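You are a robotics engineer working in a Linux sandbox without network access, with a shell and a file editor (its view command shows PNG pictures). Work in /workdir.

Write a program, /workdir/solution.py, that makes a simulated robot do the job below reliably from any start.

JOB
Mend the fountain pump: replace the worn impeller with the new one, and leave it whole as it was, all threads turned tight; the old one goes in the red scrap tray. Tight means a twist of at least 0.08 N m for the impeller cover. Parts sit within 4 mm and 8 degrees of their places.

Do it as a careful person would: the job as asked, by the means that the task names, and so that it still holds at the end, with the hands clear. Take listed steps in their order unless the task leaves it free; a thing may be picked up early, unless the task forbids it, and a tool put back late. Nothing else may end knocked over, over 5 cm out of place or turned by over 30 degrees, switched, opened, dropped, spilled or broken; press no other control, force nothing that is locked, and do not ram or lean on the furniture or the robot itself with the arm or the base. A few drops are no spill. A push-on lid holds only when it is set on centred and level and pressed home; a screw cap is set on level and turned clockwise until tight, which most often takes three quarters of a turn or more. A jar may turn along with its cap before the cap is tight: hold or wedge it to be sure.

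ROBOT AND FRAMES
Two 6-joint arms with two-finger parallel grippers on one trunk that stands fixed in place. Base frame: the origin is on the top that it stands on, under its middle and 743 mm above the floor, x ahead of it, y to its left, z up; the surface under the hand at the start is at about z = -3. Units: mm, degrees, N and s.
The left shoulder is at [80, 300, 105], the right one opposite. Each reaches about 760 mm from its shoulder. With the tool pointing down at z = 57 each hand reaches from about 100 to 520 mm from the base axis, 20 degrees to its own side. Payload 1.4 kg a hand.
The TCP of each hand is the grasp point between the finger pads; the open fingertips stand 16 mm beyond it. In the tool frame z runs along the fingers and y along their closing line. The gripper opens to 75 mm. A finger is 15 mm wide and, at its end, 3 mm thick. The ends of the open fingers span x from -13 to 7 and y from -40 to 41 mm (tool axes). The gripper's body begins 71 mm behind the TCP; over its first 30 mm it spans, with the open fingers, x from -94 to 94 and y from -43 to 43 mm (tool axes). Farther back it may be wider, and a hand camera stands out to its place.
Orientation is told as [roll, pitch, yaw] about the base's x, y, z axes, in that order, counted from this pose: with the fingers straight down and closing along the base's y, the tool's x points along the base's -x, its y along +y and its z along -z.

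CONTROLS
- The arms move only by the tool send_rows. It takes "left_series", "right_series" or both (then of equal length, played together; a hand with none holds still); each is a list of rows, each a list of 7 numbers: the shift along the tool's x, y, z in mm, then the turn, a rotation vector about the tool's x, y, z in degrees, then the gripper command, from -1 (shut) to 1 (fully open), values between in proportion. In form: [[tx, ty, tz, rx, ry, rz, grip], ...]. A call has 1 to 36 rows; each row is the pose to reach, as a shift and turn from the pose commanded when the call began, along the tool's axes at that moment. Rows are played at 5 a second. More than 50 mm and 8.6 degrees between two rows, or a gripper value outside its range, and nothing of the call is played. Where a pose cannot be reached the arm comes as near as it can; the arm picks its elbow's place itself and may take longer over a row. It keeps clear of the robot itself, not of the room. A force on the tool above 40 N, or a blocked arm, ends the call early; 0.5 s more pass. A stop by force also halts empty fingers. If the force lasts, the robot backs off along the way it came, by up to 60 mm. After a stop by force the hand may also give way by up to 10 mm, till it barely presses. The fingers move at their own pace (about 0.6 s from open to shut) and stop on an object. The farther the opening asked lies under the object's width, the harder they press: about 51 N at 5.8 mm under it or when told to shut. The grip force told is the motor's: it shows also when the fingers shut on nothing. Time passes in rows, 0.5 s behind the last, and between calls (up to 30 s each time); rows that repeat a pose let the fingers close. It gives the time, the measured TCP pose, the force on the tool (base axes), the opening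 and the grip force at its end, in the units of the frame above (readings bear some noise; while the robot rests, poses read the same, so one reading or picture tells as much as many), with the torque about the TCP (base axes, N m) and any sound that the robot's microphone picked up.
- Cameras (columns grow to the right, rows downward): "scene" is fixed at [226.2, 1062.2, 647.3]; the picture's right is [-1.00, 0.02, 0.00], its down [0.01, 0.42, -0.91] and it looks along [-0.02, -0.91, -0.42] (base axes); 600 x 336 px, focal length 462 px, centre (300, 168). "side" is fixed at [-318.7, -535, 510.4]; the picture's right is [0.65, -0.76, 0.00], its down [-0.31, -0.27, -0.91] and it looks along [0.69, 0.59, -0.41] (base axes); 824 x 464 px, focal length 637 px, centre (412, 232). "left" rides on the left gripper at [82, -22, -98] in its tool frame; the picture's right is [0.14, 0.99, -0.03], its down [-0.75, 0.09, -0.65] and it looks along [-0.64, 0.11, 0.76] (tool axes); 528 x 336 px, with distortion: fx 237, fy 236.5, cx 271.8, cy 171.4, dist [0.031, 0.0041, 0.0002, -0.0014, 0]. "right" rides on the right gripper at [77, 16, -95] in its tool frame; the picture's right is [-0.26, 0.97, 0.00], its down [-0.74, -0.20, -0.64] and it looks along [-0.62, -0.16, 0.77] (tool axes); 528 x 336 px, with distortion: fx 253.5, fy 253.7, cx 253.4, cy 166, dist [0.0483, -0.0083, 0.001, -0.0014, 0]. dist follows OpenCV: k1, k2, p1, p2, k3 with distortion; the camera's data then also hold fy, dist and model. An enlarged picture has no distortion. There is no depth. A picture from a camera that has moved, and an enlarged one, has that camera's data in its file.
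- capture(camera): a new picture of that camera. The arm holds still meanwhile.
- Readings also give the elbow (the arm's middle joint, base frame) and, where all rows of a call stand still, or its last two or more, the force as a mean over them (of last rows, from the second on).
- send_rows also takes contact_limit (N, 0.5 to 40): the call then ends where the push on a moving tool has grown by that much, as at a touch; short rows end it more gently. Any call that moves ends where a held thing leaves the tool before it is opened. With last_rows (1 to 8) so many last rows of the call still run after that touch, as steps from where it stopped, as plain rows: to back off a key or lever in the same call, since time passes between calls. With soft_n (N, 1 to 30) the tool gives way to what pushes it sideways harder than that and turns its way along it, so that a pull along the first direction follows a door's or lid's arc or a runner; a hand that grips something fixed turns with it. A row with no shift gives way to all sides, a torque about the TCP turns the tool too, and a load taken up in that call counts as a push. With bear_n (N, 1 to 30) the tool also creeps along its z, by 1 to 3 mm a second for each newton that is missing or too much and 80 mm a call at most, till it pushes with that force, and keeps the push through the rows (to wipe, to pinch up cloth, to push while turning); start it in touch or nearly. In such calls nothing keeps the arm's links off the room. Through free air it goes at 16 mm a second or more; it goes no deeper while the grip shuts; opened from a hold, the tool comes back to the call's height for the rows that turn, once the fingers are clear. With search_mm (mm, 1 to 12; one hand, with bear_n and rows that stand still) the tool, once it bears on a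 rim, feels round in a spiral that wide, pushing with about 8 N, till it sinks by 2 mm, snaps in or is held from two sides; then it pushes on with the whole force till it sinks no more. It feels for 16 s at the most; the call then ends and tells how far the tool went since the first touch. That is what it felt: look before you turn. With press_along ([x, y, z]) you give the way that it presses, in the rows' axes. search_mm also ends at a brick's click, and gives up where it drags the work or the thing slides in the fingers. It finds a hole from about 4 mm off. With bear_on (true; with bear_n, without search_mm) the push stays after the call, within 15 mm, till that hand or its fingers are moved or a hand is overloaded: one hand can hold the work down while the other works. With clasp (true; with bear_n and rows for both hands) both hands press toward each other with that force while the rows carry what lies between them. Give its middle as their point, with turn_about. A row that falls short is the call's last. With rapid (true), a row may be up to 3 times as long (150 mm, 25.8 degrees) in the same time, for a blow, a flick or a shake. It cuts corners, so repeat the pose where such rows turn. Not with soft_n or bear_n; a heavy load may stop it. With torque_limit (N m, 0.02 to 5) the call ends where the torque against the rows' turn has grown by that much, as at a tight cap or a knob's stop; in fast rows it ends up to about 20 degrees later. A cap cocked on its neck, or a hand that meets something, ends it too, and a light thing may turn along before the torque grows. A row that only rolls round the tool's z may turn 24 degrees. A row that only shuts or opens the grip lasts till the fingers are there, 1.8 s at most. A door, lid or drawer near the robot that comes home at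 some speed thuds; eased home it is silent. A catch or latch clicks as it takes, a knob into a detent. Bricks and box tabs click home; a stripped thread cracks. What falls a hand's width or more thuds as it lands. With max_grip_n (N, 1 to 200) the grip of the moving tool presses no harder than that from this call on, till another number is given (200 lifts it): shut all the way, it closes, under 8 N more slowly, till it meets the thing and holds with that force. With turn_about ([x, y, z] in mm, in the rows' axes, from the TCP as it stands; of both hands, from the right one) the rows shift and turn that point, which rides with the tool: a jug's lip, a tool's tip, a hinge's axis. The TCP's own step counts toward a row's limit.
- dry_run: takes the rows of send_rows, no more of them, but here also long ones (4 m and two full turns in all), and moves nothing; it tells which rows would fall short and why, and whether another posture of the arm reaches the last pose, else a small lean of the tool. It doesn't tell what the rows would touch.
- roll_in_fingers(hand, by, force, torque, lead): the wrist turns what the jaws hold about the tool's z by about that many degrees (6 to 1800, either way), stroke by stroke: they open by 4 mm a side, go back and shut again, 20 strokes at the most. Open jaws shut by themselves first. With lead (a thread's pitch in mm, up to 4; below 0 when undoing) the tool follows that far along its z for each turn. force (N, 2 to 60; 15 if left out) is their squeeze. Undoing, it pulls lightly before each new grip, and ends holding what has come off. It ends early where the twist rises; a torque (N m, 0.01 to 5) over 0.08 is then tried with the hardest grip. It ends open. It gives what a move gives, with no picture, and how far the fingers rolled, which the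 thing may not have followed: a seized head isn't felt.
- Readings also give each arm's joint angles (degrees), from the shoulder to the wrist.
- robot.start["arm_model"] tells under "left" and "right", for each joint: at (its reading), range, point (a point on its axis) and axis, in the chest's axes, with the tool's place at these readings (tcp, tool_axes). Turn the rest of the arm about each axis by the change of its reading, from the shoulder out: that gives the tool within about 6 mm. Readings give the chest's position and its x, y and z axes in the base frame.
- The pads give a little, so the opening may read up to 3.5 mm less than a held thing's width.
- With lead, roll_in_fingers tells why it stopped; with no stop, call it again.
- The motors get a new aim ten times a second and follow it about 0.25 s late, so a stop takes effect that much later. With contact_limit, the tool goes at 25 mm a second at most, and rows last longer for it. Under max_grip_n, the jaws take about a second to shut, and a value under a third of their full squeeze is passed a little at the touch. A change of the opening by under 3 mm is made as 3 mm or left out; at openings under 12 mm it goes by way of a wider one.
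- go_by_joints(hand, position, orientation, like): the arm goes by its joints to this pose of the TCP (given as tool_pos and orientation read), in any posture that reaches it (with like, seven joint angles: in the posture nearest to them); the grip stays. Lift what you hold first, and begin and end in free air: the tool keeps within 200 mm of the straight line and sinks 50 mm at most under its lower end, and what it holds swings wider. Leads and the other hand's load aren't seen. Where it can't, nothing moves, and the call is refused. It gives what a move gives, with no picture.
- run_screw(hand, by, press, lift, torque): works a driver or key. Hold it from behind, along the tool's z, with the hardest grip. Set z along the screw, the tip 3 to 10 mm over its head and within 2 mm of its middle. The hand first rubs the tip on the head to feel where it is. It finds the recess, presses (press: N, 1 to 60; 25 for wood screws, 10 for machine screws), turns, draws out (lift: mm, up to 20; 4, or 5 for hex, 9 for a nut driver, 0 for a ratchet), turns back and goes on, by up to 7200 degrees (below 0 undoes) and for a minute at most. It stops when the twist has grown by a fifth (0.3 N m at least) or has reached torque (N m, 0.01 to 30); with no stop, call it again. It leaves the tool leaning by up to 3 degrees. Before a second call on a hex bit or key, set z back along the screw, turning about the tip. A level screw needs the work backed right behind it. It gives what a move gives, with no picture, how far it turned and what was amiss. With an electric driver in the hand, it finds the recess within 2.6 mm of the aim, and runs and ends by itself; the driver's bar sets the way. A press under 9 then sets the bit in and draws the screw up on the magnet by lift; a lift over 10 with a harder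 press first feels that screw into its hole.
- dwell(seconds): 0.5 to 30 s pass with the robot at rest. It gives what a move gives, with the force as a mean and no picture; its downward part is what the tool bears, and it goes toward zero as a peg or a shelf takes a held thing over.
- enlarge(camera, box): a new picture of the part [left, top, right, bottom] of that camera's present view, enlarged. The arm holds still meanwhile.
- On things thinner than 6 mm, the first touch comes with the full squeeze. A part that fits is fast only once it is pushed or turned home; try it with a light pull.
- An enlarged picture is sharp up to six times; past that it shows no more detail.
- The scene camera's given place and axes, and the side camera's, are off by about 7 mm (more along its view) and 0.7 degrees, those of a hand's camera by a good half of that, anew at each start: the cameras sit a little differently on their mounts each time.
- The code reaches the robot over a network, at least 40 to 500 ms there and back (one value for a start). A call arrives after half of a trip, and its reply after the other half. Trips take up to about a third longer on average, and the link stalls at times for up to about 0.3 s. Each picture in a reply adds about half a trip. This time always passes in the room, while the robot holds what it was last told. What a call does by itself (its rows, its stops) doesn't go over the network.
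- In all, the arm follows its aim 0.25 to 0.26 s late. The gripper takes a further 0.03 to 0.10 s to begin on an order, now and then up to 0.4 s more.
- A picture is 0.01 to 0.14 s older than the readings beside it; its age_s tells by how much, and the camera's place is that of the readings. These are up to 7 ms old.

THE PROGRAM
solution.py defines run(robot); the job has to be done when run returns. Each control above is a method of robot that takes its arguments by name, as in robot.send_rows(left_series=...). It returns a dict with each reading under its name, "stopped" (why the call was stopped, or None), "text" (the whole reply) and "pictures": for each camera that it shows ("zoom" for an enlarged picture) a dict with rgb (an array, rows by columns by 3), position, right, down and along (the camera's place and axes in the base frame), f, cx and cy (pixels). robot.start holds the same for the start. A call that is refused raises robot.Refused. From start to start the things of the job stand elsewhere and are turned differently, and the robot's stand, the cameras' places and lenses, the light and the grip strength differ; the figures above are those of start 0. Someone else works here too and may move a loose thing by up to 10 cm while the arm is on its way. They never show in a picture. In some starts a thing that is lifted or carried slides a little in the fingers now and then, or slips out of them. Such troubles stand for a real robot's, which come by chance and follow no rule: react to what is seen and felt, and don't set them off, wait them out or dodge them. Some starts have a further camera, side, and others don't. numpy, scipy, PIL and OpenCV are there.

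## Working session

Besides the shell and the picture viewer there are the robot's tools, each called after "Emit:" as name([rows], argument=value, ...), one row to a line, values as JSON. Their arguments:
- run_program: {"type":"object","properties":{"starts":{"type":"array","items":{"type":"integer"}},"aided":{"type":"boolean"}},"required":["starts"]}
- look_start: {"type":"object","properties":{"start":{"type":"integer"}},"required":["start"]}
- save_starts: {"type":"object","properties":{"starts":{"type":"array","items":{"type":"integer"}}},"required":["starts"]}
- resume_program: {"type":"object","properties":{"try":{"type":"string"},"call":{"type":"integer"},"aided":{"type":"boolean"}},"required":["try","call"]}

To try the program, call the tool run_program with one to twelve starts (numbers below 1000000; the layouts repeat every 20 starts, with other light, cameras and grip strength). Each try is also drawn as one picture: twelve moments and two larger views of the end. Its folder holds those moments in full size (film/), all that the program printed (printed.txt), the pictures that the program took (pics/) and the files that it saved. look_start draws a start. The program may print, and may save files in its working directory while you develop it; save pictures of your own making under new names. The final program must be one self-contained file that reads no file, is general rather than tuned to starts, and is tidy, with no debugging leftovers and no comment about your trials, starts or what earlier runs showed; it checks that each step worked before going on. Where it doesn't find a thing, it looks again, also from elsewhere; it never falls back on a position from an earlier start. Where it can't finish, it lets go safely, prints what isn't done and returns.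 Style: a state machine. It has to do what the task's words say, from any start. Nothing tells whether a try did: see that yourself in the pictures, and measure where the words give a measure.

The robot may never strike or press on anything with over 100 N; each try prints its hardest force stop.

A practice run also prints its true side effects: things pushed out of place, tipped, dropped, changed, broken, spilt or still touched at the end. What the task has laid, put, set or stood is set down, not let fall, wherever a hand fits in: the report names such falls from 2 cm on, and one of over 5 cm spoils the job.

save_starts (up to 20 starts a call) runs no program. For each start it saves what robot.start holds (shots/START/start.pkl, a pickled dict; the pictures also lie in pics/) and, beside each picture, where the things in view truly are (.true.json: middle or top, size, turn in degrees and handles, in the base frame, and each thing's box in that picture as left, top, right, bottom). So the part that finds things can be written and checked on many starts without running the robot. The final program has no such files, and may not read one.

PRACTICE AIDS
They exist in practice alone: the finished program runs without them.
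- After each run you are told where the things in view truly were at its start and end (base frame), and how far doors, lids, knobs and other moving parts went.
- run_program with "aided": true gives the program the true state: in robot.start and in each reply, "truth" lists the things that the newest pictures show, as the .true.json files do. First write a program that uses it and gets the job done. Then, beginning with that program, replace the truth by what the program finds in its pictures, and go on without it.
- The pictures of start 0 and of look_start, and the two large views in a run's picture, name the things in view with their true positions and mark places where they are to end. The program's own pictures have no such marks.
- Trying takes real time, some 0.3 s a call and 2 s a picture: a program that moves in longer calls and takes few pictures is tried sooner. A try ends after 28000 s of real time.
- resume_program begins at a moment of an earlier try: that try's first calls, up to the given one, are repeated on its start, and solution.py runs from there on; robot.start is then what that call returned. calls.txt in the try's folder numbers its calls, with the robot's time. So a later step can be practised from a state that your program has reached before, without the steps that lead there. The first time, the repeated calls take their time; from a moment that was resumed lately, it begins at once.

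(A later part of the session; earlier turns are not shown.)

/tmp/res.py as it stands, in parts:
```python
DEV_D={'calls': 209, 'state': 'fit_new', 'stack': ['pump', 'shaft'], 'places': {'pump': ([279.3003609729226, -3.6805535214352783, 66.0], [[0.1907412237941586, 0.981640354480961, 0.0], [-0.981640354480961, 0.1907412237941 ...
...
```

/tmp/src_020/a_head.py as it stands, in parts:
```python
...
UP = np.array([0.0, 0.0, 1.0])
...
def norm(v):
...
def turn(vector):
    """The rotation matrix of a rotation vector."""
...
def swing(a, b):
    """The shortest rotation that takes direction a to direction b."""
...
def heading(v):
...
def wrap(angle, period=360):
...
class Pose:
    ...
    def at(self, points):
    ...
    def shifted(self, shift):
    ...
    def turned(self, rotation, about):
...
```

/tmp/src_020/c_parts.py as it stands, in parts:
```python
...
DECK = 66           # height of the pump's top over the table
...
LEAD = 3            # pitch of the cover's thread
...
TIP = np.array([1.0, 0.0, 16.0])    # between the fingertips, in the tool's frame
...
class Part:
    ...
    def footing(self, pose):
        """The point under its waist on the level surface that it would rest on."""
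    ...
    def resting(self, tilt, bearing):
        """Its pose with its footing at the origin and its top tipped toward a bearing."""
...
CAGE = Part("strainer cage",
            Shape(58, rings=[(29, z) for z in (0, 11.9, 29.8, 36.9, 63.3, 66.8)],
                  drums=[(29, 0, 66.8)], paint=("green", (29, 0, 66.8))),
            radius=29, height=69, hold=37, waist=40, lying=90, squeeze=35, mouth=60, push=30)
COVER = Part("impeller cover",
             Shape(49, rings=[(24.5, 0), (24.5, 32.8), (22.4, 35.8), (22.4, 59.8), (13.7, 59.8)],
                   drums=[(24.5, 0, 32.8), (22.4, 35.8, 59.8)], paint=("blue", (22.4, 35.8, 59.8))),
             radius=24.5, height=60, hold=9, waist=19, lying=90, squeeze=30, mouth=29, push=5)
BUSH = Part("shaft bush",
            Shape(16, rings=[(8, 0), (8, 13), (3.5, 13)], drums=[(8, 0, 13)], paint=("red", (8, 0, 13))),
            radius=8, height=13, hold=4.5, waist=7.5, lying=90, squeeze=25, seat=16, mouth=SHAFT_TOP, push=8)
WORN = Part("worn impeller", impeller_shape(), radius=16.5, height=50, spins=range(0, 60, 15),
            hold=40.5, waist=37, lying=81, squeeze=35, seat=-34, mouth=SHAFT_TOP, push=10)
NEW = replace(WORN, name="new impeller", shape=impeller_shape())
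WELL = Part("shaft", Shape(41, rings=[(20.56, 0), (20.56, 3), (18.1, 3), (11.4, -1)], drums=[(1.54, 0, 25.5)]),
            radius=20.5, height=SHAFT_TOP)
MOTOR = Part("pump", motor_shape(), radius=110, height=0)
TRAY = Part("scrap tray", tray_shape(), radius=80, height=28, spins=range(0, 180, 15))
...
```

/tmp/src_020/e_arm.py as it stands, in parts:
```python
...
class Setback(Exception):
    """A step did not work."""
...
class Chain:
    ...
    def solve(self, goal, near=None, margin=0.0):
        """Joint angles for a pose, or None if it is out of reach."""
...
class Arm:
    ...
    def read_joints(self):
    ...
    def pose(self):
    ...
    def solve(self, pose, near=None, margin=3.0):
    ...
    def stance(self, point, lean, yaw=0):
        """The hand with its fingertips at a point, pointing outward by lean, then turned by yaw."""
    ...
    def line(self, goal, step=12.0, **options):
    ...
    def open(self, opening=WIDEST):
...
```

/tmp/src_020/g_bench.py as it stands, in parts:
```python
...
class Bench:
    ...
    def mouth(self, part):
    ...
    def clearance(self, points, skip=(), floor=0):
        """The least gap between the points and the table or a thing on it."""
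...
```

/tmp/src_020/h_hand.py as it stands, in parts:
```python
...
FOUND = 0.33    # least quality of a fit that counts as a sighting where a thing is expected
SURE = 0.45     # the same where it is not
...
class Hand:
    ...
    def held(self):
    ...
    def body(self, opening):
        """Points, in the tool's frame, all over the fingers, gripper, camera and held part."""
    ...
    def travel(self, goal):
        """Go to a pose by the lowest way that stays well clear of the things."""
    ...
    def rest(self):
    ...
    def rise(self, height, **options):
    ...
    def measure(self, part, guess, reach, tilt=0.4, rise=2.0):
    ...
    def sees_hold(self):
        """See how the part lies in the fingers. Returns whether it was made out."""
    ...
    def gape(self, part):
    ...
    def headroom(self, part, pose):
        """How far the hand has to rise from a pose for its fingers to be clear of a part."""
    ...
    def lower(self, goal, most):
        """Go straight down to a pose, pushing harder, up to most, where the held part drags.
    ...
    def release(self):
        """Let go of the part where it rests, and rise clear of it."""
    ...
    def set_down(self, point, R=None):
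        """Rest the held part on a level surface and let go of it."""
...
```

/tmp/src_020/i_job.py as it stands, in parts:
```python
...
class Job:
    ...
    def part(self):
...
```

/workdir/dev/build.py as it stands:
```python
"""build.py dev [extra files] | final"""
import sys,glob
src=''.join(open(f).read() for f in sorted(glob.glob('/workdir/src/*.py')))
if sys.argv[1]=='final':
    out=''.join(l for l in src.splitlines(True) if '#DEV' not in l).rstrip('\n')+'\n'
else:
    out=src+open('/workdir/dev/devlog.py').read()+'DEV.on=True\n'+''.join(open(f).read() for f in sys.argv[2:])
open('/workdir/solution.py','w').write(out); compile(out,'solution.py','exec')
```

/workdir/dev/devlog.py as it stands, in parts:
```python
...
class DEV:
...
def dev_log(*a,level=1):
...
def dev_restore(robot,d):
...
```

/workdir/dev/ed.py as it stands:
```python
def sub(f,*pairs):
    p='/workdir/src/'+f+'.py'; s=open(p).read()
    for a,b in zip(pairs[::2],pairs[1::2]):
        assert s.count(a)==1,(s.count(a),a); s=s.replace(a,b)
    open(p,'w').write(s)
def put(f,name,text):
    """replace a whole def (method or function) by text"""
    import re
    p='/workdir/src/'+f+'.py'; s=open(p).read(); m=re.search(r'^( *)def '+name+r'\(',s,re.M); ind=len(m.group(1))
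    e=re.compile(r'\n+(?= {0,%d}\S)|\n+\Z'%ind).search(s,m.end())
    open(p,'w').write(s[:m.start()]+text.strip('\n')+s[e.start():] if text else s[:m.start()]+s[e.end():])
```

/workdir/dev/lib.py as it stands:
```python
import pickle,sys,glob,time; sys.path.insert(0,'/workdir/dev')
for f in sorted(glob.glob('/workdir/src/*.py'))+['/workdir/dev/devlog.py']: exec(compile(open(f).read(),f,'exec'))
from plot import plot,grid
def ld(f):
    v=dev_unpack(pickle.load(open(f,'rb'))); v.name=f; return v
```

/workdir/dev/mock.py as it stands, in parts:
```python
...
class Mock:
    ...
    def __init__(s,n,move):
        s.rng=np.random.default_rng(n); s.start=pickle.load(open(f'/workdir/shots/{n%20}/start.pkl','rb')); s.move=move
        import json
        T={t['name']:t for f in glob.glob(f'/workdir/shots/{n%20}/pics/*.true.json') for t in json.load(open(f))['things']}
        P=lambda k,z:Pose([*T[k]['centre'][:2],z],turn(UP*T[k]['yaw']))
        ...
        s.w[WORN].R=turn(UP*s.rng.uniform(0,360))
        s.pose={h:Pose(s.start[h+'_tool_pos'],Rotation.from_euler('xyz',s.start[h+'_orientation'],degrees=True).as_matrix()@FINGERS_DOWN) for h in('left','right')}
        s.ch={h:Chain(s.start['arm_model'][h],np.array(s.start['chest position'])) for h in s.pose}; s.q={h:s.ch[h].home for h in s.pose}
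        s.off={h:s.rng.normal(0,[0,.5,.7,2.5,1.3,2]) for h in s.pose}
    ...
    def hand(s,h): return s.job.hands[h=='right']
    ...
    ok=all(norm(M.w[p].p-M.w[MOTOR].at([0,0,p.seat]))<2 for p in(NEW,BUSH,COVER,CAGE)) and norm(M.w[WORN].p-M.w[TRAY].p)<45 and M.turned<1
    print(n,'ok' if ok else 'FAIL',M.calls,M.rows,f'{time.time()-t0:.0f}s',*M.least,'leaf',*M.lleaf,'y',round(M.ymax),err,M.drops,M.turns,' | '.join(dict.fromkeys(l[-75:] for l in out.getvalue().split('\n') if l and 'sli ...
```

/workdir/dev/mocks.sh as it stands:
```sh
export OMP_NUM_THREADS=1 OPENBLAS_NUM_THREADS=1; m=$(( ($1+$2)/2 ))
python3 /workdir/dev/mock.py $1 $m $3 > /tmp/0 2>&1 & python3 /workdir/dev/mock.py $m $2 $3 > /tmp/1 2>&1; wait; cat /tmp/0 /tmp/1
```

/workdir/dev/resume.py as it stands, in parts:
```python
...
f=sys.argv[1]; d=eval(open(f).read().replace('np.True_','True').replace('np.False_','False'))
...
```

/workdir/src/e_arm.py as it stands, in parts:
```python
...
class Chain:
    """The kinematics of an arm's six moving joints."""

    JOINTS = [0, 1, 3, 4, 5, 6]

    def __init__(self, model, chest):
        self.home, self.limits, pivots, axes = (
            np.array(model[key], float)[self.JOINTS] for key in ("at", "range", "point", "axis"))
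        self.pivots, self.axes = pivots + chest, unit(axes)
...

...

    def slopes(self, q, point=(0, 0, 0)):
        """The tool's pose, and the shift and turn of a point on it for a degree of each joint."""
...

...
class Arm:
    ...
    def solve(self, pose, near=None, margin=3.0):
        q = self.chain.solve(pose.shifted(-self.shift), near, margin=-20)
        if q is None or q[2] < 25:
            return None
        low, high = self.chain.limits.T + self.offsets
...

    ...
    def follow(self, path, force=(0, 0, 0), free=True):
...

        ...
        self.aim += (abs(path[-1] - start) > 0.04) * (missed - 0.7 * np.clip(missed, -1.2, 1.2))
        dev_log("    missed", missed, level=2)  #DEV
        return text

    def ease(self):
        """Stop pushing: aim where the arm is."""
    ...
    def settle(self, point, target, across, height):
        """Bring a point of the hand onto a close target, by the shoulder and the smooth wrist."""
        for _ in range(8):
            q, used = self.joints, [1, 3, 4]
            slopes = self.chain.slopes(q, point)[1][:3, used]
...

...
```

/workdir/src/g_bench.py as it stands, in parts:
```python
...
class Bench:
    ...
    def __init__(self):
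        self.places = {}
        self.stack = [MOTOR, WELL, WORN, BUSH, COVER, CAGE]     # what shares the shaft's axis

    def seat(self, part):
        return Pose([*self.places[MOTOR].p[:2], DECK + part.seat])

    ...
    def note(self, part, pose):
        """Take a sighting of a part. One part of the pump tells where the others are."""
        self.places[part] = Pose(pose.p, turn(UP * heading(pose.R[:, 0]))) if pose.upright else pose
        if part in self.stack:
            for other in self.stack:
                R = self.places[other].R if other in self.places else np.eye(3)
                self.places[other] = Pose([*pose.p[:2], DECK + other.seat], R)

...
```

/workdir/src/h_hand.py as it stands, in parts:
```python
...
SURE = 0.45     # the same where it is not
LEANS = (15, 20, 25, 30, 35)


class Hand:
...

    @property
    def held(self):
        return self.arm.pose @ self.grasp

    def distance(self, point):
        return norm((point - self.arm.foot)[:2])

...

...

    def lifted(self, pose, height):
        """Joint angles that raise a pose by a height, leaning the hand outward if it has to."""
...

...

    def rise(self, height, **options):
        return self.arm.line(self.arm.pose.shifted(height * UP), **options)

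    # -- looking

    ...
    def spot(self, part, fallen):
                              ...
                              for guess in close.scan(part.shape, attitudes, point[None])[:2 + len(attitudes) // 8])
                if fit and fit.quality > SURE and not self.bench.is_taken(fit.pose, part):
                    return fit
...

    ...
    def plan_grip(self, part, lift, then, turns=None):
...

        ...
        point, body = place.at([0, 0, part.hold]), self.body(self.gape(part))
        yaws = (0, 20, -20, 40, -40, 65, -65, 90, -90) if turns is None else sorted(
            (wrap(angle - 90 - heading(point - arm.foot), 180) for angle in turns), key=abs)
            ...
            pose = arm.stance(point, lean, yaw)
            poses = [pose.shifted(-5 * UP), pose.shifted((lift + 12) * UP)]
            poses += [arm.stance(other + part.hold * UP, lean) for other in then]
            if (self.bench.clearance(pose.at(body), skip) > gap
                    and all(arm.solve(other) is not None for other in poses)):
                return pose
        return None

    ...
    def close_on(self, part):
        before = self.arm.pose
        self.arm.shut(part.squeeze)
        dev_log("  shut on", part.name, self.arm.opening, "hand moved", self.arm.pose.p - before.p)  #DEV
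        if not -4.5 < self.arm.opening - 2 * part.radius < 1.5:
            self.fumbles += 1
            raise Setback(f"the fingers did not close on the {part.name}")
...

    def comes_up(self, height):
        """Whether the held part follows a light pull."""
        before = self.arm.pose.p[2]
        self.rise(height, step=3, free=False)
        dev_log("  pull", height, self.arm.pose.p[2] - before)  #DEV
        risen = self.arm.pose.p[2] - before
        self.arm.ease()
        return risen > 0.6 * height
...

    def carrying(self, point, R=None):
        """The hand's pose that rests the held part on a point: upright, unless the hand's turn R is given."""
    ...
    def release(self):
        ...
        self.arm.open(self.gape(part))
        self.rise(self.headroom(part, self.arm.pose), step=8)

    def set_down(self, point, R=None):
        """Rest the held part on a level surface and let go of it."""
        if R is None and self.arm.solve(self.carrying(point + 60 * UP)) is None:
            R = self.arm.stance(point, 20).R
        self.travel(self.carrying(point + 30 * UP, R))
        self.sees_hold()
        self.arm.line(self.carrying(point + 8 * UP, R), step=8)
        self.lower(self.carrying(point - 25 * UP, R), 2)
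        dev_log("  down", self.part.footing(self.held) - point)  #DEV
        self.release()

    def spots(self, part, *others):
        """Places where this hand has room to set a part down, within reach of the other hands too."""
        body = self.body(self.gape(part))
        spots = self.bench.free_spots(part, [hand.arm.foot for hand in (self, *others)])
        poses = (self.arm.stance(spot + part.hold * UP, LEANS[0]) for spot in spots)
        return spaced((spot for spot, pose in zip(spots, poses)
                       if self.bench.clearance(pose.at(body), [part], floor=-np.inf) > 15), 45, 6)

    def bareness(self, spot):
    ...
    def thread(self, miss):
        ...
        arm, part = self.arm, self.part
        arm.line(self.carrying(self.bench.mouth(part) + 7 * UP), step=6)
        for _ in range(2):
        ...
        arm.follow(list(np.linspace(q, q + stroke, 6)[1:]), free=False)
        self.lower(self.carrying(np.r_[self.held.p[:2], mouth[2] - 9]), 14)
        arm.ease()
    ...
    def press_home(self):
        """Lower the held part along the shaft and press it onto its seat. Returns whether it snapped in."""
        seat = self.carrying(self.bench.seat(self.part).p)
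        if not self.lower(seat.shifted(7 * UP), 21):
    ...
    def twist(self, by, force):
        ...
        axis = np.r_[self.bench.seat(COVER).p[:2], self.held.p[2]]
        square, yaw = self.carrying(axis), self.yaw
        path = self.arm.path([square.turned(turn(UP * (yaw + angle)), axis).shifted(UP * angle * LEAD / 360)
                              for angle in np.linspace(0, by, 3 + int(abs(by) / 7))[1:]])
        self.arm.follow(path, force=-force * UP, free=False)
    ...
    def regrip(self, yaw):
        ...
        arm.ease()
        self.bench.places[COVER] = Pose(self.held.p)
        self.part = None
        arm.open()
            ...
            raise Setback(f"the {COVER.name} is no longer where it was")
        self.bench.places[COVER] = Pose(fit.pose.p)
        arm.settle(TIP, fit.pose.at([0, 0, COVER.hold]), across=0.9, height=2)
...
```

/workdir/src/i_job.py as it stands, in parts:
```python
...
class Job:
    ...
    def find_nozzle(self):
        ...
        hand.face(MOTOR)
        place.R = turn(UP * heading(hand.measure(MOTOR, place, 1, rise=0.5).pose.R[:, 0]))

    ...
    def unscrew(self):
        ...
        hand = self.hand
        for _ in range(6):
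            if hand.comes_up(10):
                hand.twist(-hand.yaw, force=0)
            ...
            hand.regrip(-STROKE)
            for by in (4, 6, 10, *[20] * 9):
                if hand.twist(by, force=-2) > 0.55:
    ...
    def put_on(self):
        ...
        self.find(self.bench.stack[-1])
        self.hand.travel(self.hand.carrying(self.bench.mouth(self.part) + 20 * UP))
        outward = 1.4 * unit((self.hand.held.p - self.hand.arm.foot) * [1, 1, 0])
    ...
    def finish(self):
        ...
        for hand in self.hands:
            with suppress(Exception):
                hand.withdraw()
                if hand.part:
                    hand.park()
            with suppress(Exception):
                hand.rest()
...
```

```bash
cd /workdir && PYTHONPATH=dev python3 - <<'E'
from ed import *
sub('e_arm','''    JOINTS = [0, 1, 3, 4, 5, 6]
''','''    JOINTS = [0, 1, 3, 4, 5, 6]
    # Balls (x, y, z, radius) round the camera and the gripper, grown by the upper arm's half thickness.
    BALLS = np.array([(80, 20, -95, 48), (80, -20, -95, 48), (-30, 29, -78, 80), (-30, -29, -78, 80)])
''','''    def slopes(self, q''','''    def room(self, q):
        """The gap between the hand and its own upper arm and shoulder."""
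        links = self.links(q)
        balls, shoulder = (links[-1] @ self.tool).at(self.BALLS[:, :3]), links[0].at(self.pivots[1])
        gaps = []
        for end, thicker in ((links[1].at(self.pivots[2]), 0), (self.pivots[0] * [1, 1, 0], 20)):
            limb = end - shoulder
            along = np.clip((balls - shoulder) @ limb / (limb @ limb), 0, 1)
            gaps.append(norm(balls - shoulder - np.outer(along, limb)) - self.BALLS[:, 3] - thicker)
        return np.min(gaps)

    def slopes(self, q''','''        if q is None or q[2] < 25:
''','''        if q is None or q[2] < 25 or self.chain.room(q - self.offsets) < 3 * margin:
''','''        dev_log("    missed", missed, level=2)  #DEV
''','''        dev_log("    missed", missed, level=2)  #DEV
        if "out of reach" in text and abs(missed).max() > 2:
            raise Setback(f"the {self.side} arm fell short of its aim")
''')
sub('g_bench','''        self.stack = [MOTOR, WELL, WORN, BUSH, COVER, CAGE]     # what shares the shaft's axis
''','''        self.stack = [MOTOR, WELL, WORN, BUSH, COVER, CAGE]     # what shares the shaft's axis
        self.vanes = np.eye(3)  # how the impeller was turned on its seat
''','''        return Pose([*self.places[MOTOR].p[:2], DECK + part.seat])''','''        return Pose([*self.places[MOTOR].p[:2], DECK + part.seat], self.vanes if part is NEW else np.eye(3))''',
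'''        if part in self.stack:
            for other in''','''        if part in self.stack:
            if part is WORN:
                self.vanes = self.places[WORN].R
            for other in''')
put('h_hand','carrying','''    def resting(self, point, R):
        """The hand's pose, turned by R, that rests the held part on a point."""
        return Pose(point - self.part.footing(Pose(np.zeros(3), R) @ self.grasp), R)

    def carrying(self, point, yaw=0):
        """The hand's pose, at a yaw, that stands the held part upright on a point."""
        R = swing(self.held.axis, UP) @ self.arm.pose.R
        return self.resting(point, turn(UP * (heading(point - self.arm.foot) + yaw + 90 - heading(R[:, 1]))) @ R)

    def fitting(self, point):
        """The same at the pump, with the part turned as it was there, as far as the arm allows."""
        seat = self.bench.seat(self.part)
        off = wrap(heading((self.carrying(point) @ self.grasp).inverse.R @ seat.R[:, 0]), self.part.shape.period or 360)
        ends = seat.p - 10 * UP, self.bench.mouth(self.part) + 25 * UP
        yaws = (yaw for yaw in np.linspace(np.clip(off, -40, 40), 0, 5)
                if all(self.is_free(self.carrying(end, yaw), self.bench.stack) for end in ends))
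        return self.carrying(point, next(yaws, 0))
''')
put('h_hand','set_down','''    def set_down(self, point, R=None):
        """Rest the held part on a level surface, upright unless the hand's turn R is given, and let go of it."""
        def poses(height):
            if R is not None:
                return [self.resting(point + height * UP, R)]
            return [*(self.carrying(point + height * UP, yaw) for yaw in YAWS),
                    self.resting(point + height * UP, self.arm.stance(point, 20).R)]

        free = [self.is_free(low) and self.is_free(high) for low, high in zip(poses(-8), poses(50))]
        choice = np.argmax(free)
        self.travel(poses(30)[choice])
        self.sees_hold()
        self.arm.line(poses(8)[choice], step=8)
        self.lower(poses(-25)[choice], 2)
        dev_log("  down", self.part.footing(self.held) - point)  #DEV
        if self.part.footing(self.held)[2] > point[2] + 9:
            raise Setback(f"the {self.part.name} does not get down to its place")
        self.release()
''')
sub('h_hand','''LEANS = (15, 20, 25, 30, 35)
''','''LEANS = (15, 20, 25, 30, 35)
YAWS = (0, 20, -20, 40, -40, 65, -65, 90, -90)
''','yaws = (0, 20, -20, 40, -40, 65, -65, 90, -90) if','yaws = YAWS if','''    def lifted(self''','''    def is_free(self, pose, skip=()):
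        """Whether the arm reaches a pose, and the hand could open there without touching a thing."""
        points = pose.at(self.body(self.gape(self.part)))
        return self.bench.clearance(points, [TRAY, *skip], -np.inf) > 5 and self.arm.solve(pose) is not None

    def lifted(self''','''            poses = [pose.shifted(-5 * UP), pose.shifted((lift + 12) * UP)]
            poses += [arm.stance(other + part.hold * UP, lean) for other in then]
            if (self.bench.clearance(pose.at(body), skip) > gap
                    and all(arm.solve(other) is not None for other in poses)):
''','''            stops = [[pose.shifted(-5 * UP)], [pose.shifted((lift + 12) * UP)]]
            stops += [[arm.stance(other + part.hold * UP, lean, angle) for angle in YAWS] for other in then]
            if (self.bench.clearance(pose.at(body), skip) > gap
                    and all(any(arm.solve(way) is not None for way in stop) for stop in stops)):
''','''        arm.line(self.carrying(self.bench.mouth(part) + 7 * UP), step=6)''','''        arm.line(self.fitting(self.bench.mouth(part) + 7 * UP), step=6)''',
'self.lower(self.carrying(np.r_[self.held.p[:2], mouth[2] - 9]), 14)','self.lower(self.carrying(np.r_[self.held.p[:2], mouth[2] - 9], self.yaw), 14)',
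'seat = self.carrying(self.bench.seat(self.part).p)','seat = self.carrying(self.bench.seat(self.part).p, self.yaw)',
'''        square, yaw = self.carrying(axis), self.yaw
        path = self.arm.path([square.turned(turn(UP * (yaw + angle)), axis).shifted(UP * angle * LEAD / 360)
''','''        yaw = self.yaw
        path = self.arm.path([self.carrying(axis + UP * angle * LEAD / 360, yaw + angle)
''','''        self.bench.places[COVER] = Pose(self.held.p)
''','''        self.bench.places[COVER] = self.held.levelled
''','self.bench.places[COVER] = Pose(fit.pose.p)','self.bench.places[COVER] = fit.pose.levelled',
'fit.quality > SURE and not','fit.quality > (FOUND if part is TRAY else SURE) and not')
sub('a_head','''    @property
    def inverse(self):''','''    @property
    def levelled(self):
        return Pose(self.p, turn(UP * heading(self.R[:, 0])))

    @property
    def inverse(self):''')
sub('g_bench','Pose(pose.p, turn(UP * heading(pose.R[:, 0]))) if pose.upright','pose.levelled if pose.upright')
sub('i_job','self.hand.travel(self.hand.carrying(','self.hand.travel(self.hand.fitting(','for by in (4, 6, 10, *[20] * 9):','for by in (4, 6, 10, *[20] * 6):','''        for _ in range(6):
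            if hand.comes_up''','''        for _ in range(8):
            if hand.comes_up''','place.R = turn(UP * heading(hand.measure(MOTOR, place, 1, rise=0.5).pose.R[:, 0]))','place.R = hand.measure(MOTOR, place, 1, rise=0.5).pose.levelled.R',
'''            with suppress(Exception):
                hand.rest()''','''            with suppress(Exception):
                if hand.part:
                    hand.lower(hand.resting(hand.part.footing(hand.held) * [1, 1, 0], hand.arm.pose.R), 2)
                    hand.release()
                hand.rest()''')
s=open('dev/mock.py').read()
s=s.replace("    print(n,'ok'","    err+=' spin '+' '.join(f'{wrap(heading(M.w[p].R[:,0])-heading(M.w0[o][:,0]),p.shape.period or 360):.0f}' for p,o in((NEW,WORN),(BUSH,BUSH),(COVER,COVER),(CAGE,CAGE)))\n    print(n,'ok'").replace("        s.pose={h:","        s.w0={p:x.R for p,x in s.w.items()}\n        s.pose={h:")
open('dev/mock.py','w').write(s)
E
sh dev/mocks.sh 0 20
```

```text
0 ok 603 2551 14s 12 grip leaf 55 put_aside y 418  spin -0 40 91 20 [] 0 check_seated: the left hand cannot reach [237.  28. 159.]
1 ok 455 2060 13s 15 grip leaf 15 grip y 457  spin -0 40 60 40 [] 0 
2 ok 439 1907 12s 15 survey leaf 53 tighten y 419  spin -0 40 60 40 [] 0 
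3 ok 603 2498 14s 12 survey leaf 74 tighten y 431  spin 0 40 81 10 [] 0 check_seated: the left hand cannot reach [283.  35. 159.]
4 ok 619 2662 15s 15 survey leaf 86 put_aside y 453  spin -0 40 94 -0 [] 0 check_seated: the left hand cannot reach [276.  77. 151.]
5 ok 440 1894 12s 15 survey leaf 91 grip y 406  spin -0 40 60 40 [] 0 
6 ok 460 2150 13s 13 survey leaf 19 put_on y 491  spin -0 40 60 40 [] 0 
7 ok 437 1897 13s 14 grip leaf 122 scrap y 467  spin 0 -40 61 30 [] 0 
8 ok 624 2775 15s 15 survey leaf 82 locate y 502  spin -5 40 77 10 [] 0 check_seated: the left hand cannot reach [294.   1. 121.]
9 ok 438 1983 15s 15 survey leaf 126 tighten y 548  spin -0 40 61 40 [] 0 
10 ok 440 1967 13s 1 grip leaf 95 grip y 479  spin -0 40 61 30 [] 0 
11 ok 607 2522 14s 13 survey leaf 109 scrap y 402  spin -0 40 92 20 [] 0 check_seated: the left hand cannot reach [309.  70. 159.]
12 ok 434 1894 14s 15 survey leaf 75 grip y 547  spin 0 40 61 40 [] 0 
13 ok 444 2002 12s 14 survey leaf 52 grip y 455  spin 0 40 60 40 [] 0 
14 ok 611 2622 15s 14 survey leaf 100 tighten y 502  spin -0 40 80 30 [] 0 check_seated: the left hand cannot reach [311.  92. 159.]
15 ok 624 2710 15s 13 survey leaf 141 grip y 419  spin -0 40 96 -0 [] 0 check_seated: the left hand cannot reach [305.  14. 151.]
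16 ok 467 2135 14s 15 put_aside leaf 52 put_aside y 474  spin 0 40 61 40 [] 0 
17 ok 607 2567 15s 12 grip leaf 41 grip y 431  spin -0 40 86 -0 [] 0 check_seated: the left hand cannot reach [243.  80. 151.]
18 ok 434 1902 16s 14 survey leaf 127 tighten y 455  spin -0 40 61 40 [] 0 
19 ok 618 2705 16s 14 survey leaf 17 put_aside y 459  spin -0 40 81 30 [] 0 check_seated: the right hand cannot reach [235. -50. 159.]
```

```bash
cd /workdir && PYTHONPATH=dev python3 - <<'E'
from ed import *
sub('g_bench','''        self.vanes = np.eye(3)  # how the impeller was turned on its seat
''','''        self.spins = {}     # how each part was turned on its seat
''','self.vanes if part is NEW else np.eye(3))','self.spins.get(part, np.eye(3)))','''            if part is WORN:
                self.vanes = self.places[WORN].R
''','''            self.spins.setdefault(NEW if part is WORN else part, self.places[part].R)
''')
sub('h_hand','''        self.rise(self.headroom(part, self.arm.pose), step=8)
''','''        above = self.arm.pose.shifted(self.headroom(part, self.arm.pose) * UP)
        if self.arm.solve(above) is None:
            above = self.arm.stance(above.at(TIP), 185 - above.tilt)
        self.arm.line(above, step=8)
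''','''    def rise(self, height, **options):
        return self.arm.line(self.arm.pose.shifted(height * UP), **options)

''','','''        before = self.arm.pose.p[2]
        self.rise(height, step=3, free=False)
        dev_log("  pull", height, self.arm.pose.p[2] - before)  #DEV
        risen = self.arm.pose.p[2] - before
''','''        before = self.arm.pose
        self.arm.line(before.shifted(height * UP), step=3, free=False)
        risen = self.arm.pose.p[2] - before.p[2]
        dev_log("  pull", height, risen)  #DEV
''')
E
sh dev/mocks.sh 0 20; grep -n -B3 -A6 "left the tool" runs/017_start0/log.txt | cut -c1-220 | head -30; sed -n 169,173p runs/017_start0/calls.txt | cut -c1-300
```

```text
0 ok 438 1895 13s 12 grip leaf 55 put_aside y 418  spin -0 -0 0 -0 [] 0 
1 ok 455 2031 14s 15 grip leaf 15 grip y 457  spin -0 -0 0 -0 [] 0 
2 ok 439 1895 14s 15 survey leaf 53 tighten y 419  spin -0 0 0 -0 [] 0 
3 ok 438 1853 12s 12 survey leaf 74 tighten y 431  spin 0 0 0 -0 [] 0 
4 ok 454 2007 13s 15 survey leaf 86 put_aside y 453  spin -0 -0 0 -0 [] 0 
5 ok 439 1876 13s 15 survey leaf 91 grip y 406  spin -0 -0 0 0 [] 0 
6 ok 459 2129 14s 13 survey leaf 19 put_on y 491  spin -0 0 0 -0 [] 0 
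7 ok 436 1888 14s 14 grip leaf 122 scrap y 467  spin 0 -40 0 -0 [] 0 
8 ok 459 2133 14s 15 survey leaf 82 locate y 502  spin -5 -0 0 0 [] 0 
9 ok 437 1948 17s 15 survey leaf 126 tighten y 548  spin -0 0 0 0 [] 0 
10 ok 440 1951 14s 1 grip leaf 95 grip y 479  spin -0 0 0 -0 [] 0 
11 ok 442 1871 13s 13 survey leaf 109 scrap y 402  spin -0 -0 0 0 [] 0 
12 ok 433 1859 15s 15 survey leaf 75 grip y 547  spin 0 0 0 0 [] 0 
13 ok 443 1978 13s 14 survey leaf 52 grip y 455  spin 0 -0 0 0 [] 0 
14 ok 446 1956 13s 14 survey leaf 100 tighten y 502  spin -0 -0 0 0 [] 0 
15 ok 459 2054 13s 13 survey leaf 141 grip y 419  spin -0 -0 0 -0 [] 0 
16 ok 467 2101 14s 15 put_aside leaf 52 put_aside y 474  spin 0 -0 0 0 [] 0 
17 ok 442 1919 13s 12 grip leaf 41 grip y 431  spin -0 -0 0 -0 [] 0 
18 ok 433 1876 17s 14 survey leaf 127 tighten y 455  spin -0 0 0 -0 [] 0 
19 ok 453 2043 15s 14 survey leaf 17 put_aside y 459  spin -0 -0 0 -0 [] 0 
213-~ 166    settle [-0.19  0.63  0.08]
214-  167   shut on worn impeller 32.0 hand moved [ 0.1 -0.   0. ]
215-  170    fit f170_62_worn q 0.54 at [236.35  22.35 100.57] d [ 0.19  0.12 -0.76] tilt [0.53 0.65]
216:  171    TEXT ['stopped in row 6 (right hand): the held thing left the tool; the commanded pose is now the measured one']
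169 285.3 s send_rows
170 285.4 s enlarge
171 288.0 s send_rows
```

```bash
cd /workdir && ls runs/017_start0/state* | tail -3; cat > dev/slides.py <<'E'
import sys,glob,numpy as np
for d in sorted(sum((glob.glob(f'/workdir/runs/{a}_*') for a in sys.argv[1:]),[])):
    st=part=''; o=[]
    for l in open(d+'/log.txt'):
        w=l.replace('[',' ').replace(']',' ').split()
        if len(w)<3 or w[0]=='~': continue
        if w[1]=='STATE': st=w[2]; part=l
        elif w[1]=='fit' and st in('put_aside','scrap','put_on','lift','locate','grip') and w[2].split('_')[-1] in part and float(w[4])>.42:
            dd=np.array(w[10:13],float); t=np.array(w[14:16],float)
            if np.linalg.norm(dd)>(9 if st=='locate' else 4.2) or np.linalg.norm(t)>2.6: o.append(f"{w[0]} {st} {w[2].split('_')[-1]} {dd.round(1)} {t.round(1)}")
    if o: print(d.split('/')[-1],'; '.join(o)[:400])
E
python3 dev/slides.py 020 019
```

```text
runs/017_start0/state_075_remove_cover.txt
runs/017_start0/state_134_remove_bush.txt
runs/017_start0/state_156_scrap_worn.txt
019_start0 196 lift worn [-3.   2.7 -1.1] [0.8 0.4]
019_start1 263 locate new [ 0.5 -3.6 -1.4] [ 2.7 56.5]; 263 locate new [-1.3 -2.  -1.8] [ 2.6 56.5]; 283 locate new [-8.2  0.3 -0.7] [ 2.6 56.5]; 307 locate new [ 3.  -0.3  0.2] [ 2.9 56.5]; 327 locate new [-2.7 -5.  -0.9] [ 2.5 56.5]; 327 locate new [-2.4 -2.  -0.7] [ 2.5 56.5]; 347 locate new [ 4.  -0.  -0.1] [ 2.9 56.5]; 347 locate new [-3.5 -2.7 -0.4] [ 2.8 56.5]; 371 locate new [-1.4 -2.5 -0.5] [ 2.8 56
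019_start12 260 locate new [ 7.1  3.6 -5.7] [-0.7 -0.5]; 260 locate new [ 7.1  5.1 -5.6] [-0.7 -0.5]; 380 locate new [ 7.3  4.9 -5.7] [-0.7 -0.5]; 380 locate new [ 7.3  4.9 -5.7] [-0.7 -0.5]; 380 locate new [ 7.4  3.5 -5.8] [-0.7 -0.5]; 418 locate new [ 6.5  4.7 -5. ] [-0.7 -0.4]; 418 locate new [ 6.6  4.8 -5.1] [-0.7 -0.4]; 683 locate new [ 5.8  5.2 -5.4] [-0.7 -0.4]; 721 locate new [ 6.4  4.2 -5.5] [-0.8 -0
019_start2 293 locate new [9.1 2.1 1.1] [-14.5  55.1]; 316 locate new [6.4 1.7 0.5] [-14.   55.3]
019_start3 280 locate new [ 3.2 -8.3 -3.2] [-0.1  0.3]; 406 locate new [ 2.4 -8.9 -2.2] [ 0.1 -0.2]
020_start49 333 put_on cover [ 0.1  0.4 -0.3] [ 3.  -2.7]
020_start50 203 lift worn [ 3.1  1.2 -3.3] [0.  0.9]
```

```bash
cd /workdir && python3 - <<'E'
import numpy as np
d=eval(open('runs/017_start0/state_156_scrap_worn.txt').read()); print({k:v for k,v in d.items() if k not in('arm_model','hands','places')},list(d['places']),d['hands'][1].keys(),d['hands'][1]['shift'])
e=eval(open('runs/019_start0/state_%s_scrap.txt'%[f[6:9] for f in __import__('os').listdir('runs/019_start0') if f.endswith('scrap.txt')][0]).read())
print({k:np.round(v[0]) for k,v in d['places'].items()},{k:np.round(v[0]) for k,v in e['places'].items()},e['hands'][1]['shift'])
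e['calls']=171; e['state']='recover'; e['places']['leaflet']=([440,80,2],np.eye(3).tolist())
open('runs/017_start0/state_171_recover.txt','w').write(repr(e))
E
cat > /tmp/x.py <<'E'
def run(robot):
    job=dev_restore(robot,DEV_D)
    for h in job.hands: h.arm.aim=h.arm.read_joints(); dev_log('opening',h.arm.opening)
    job.run()
E
python3 dev/resume.py runs/017_start0/state_171_recover.txt - /tmp/x.py
```

```text
{'calls': 156, 'state': 'scrap_worn', 'stack': ['pump', 'shaft', 'worn impeller']} ['pump', 'shaft', 'worn impeller', 'new impeller', 'scrap tray', 'strainer cage', 'impeller cover', 'shaft bush'] dict_keys(['cal', 'part', 'grasp', 'mount', 'lens', 'offsets', 'shift', 'aim', 'grip']) [-4.545310871560918, -4.715855621666932, 1.532265521003465]
{'pump': array([235.,  23.,  66.]), 'shaft': array([235.,  23.,  66.]), 'worn impeller': array([235.,  23.,  32.]), 'new impeller': array([266., 191.,  -2.]), 'scrap tray': array([ 254., -232.,    0.]), 'strainer cage': array([299., 320.,  -3.]), 'impeller cover': array([190., 141.,  -1.]), 'shaft bush': array([299., 120.,  -3.])} {'pump': array([236.,  25.,  66.]), 'shaft': array([236.,  25.,  66.]), 'new impeller': array([267., 191.,  -3.]), 'scrap tray': array([ 253., -230.,    2.]), 'strainer cage': array([300., 320.,  -3.]), 'impeller cover': array([191., 141.,  -1.]), 'shaft bush': array([299., 119.,  -3.])} [-5.19358991407078, -4.688285035859622, 1.9400231279435463]
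try 017_start0 call 171
```

Emit:
resume_program(try="017_start0", call=171, aided=true)

```text
start 0: the program crashed; ended at 288 s after 0 calls; force stops 0; side effects: pump impeller worn was dropped, not set down; picture: runs/023_start0/film.png
truly, at the start (base frame, mm): new impeller middle [268.0, 194.0, 22.0], turned 147.0 degrees; foam ring middle [240.0, 30.0, 111.0], turned -91.0 degrees; impeller cover middle [240.0, 30.0, 92.0], turned -91.0 degrees; strainer cage middle [240.0, 30.0, 98.0], turned -91.0 degrees; scrap tray middle [264.0, -245.0, 11.0], turned -106.0 degrees; pump leaflet middle [541.0, 85.0, 130.0], turned -89.0 degrees; pump motor middle [240.0, -6.0, 45.0], turned -91.0 degrees
truly, at the end (base frame, mm): new impeller middle [268.0, 194.0, 22.0], turned 147.0 degrees; shaft bushing middle [304.0, 126.0, 3.0], turned -68.0 degrees; foam ring middle [194.0, 147.0, 45.0], turned -145.0 degrees; impeller cover middle [194.0, 148.0, 25.0], turned -145.0 degrees; strainer cage middle [306.0, 322.0, 31.0], turned -28.0 degrees; worn impeller middle [370.0, 3.0, 10.0], turned -82.0 degrees; red scrap tray top [264.0, -245.0, 1.0], turned -106.0 degrees; pump motor middle [239.0, -6.0, 45.0], turned -91.0 degrees; scrap tray middle [264.0, -245.0, 11.0], turned -106.0 degrees; pump leaflet middle [541.0, 85.0, 130.0], turned -89.0 degrees
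Traceback (most recent call last):
  File "solution.py", line 1825, in run
    job=dev_restore(robot,DEV_D)
  File "solution.py", line 1811, in dev_restore
    job=Job(robot); DEV.calls=d['calls']; job.bench.stack=[parts[n] for n in d['stack']]; job.bench.places={parts[k]:P(v) for k,v in d['places'].items()}
                                                                                                            ~~~~~^^^
KeyError: 'leaflet'
```

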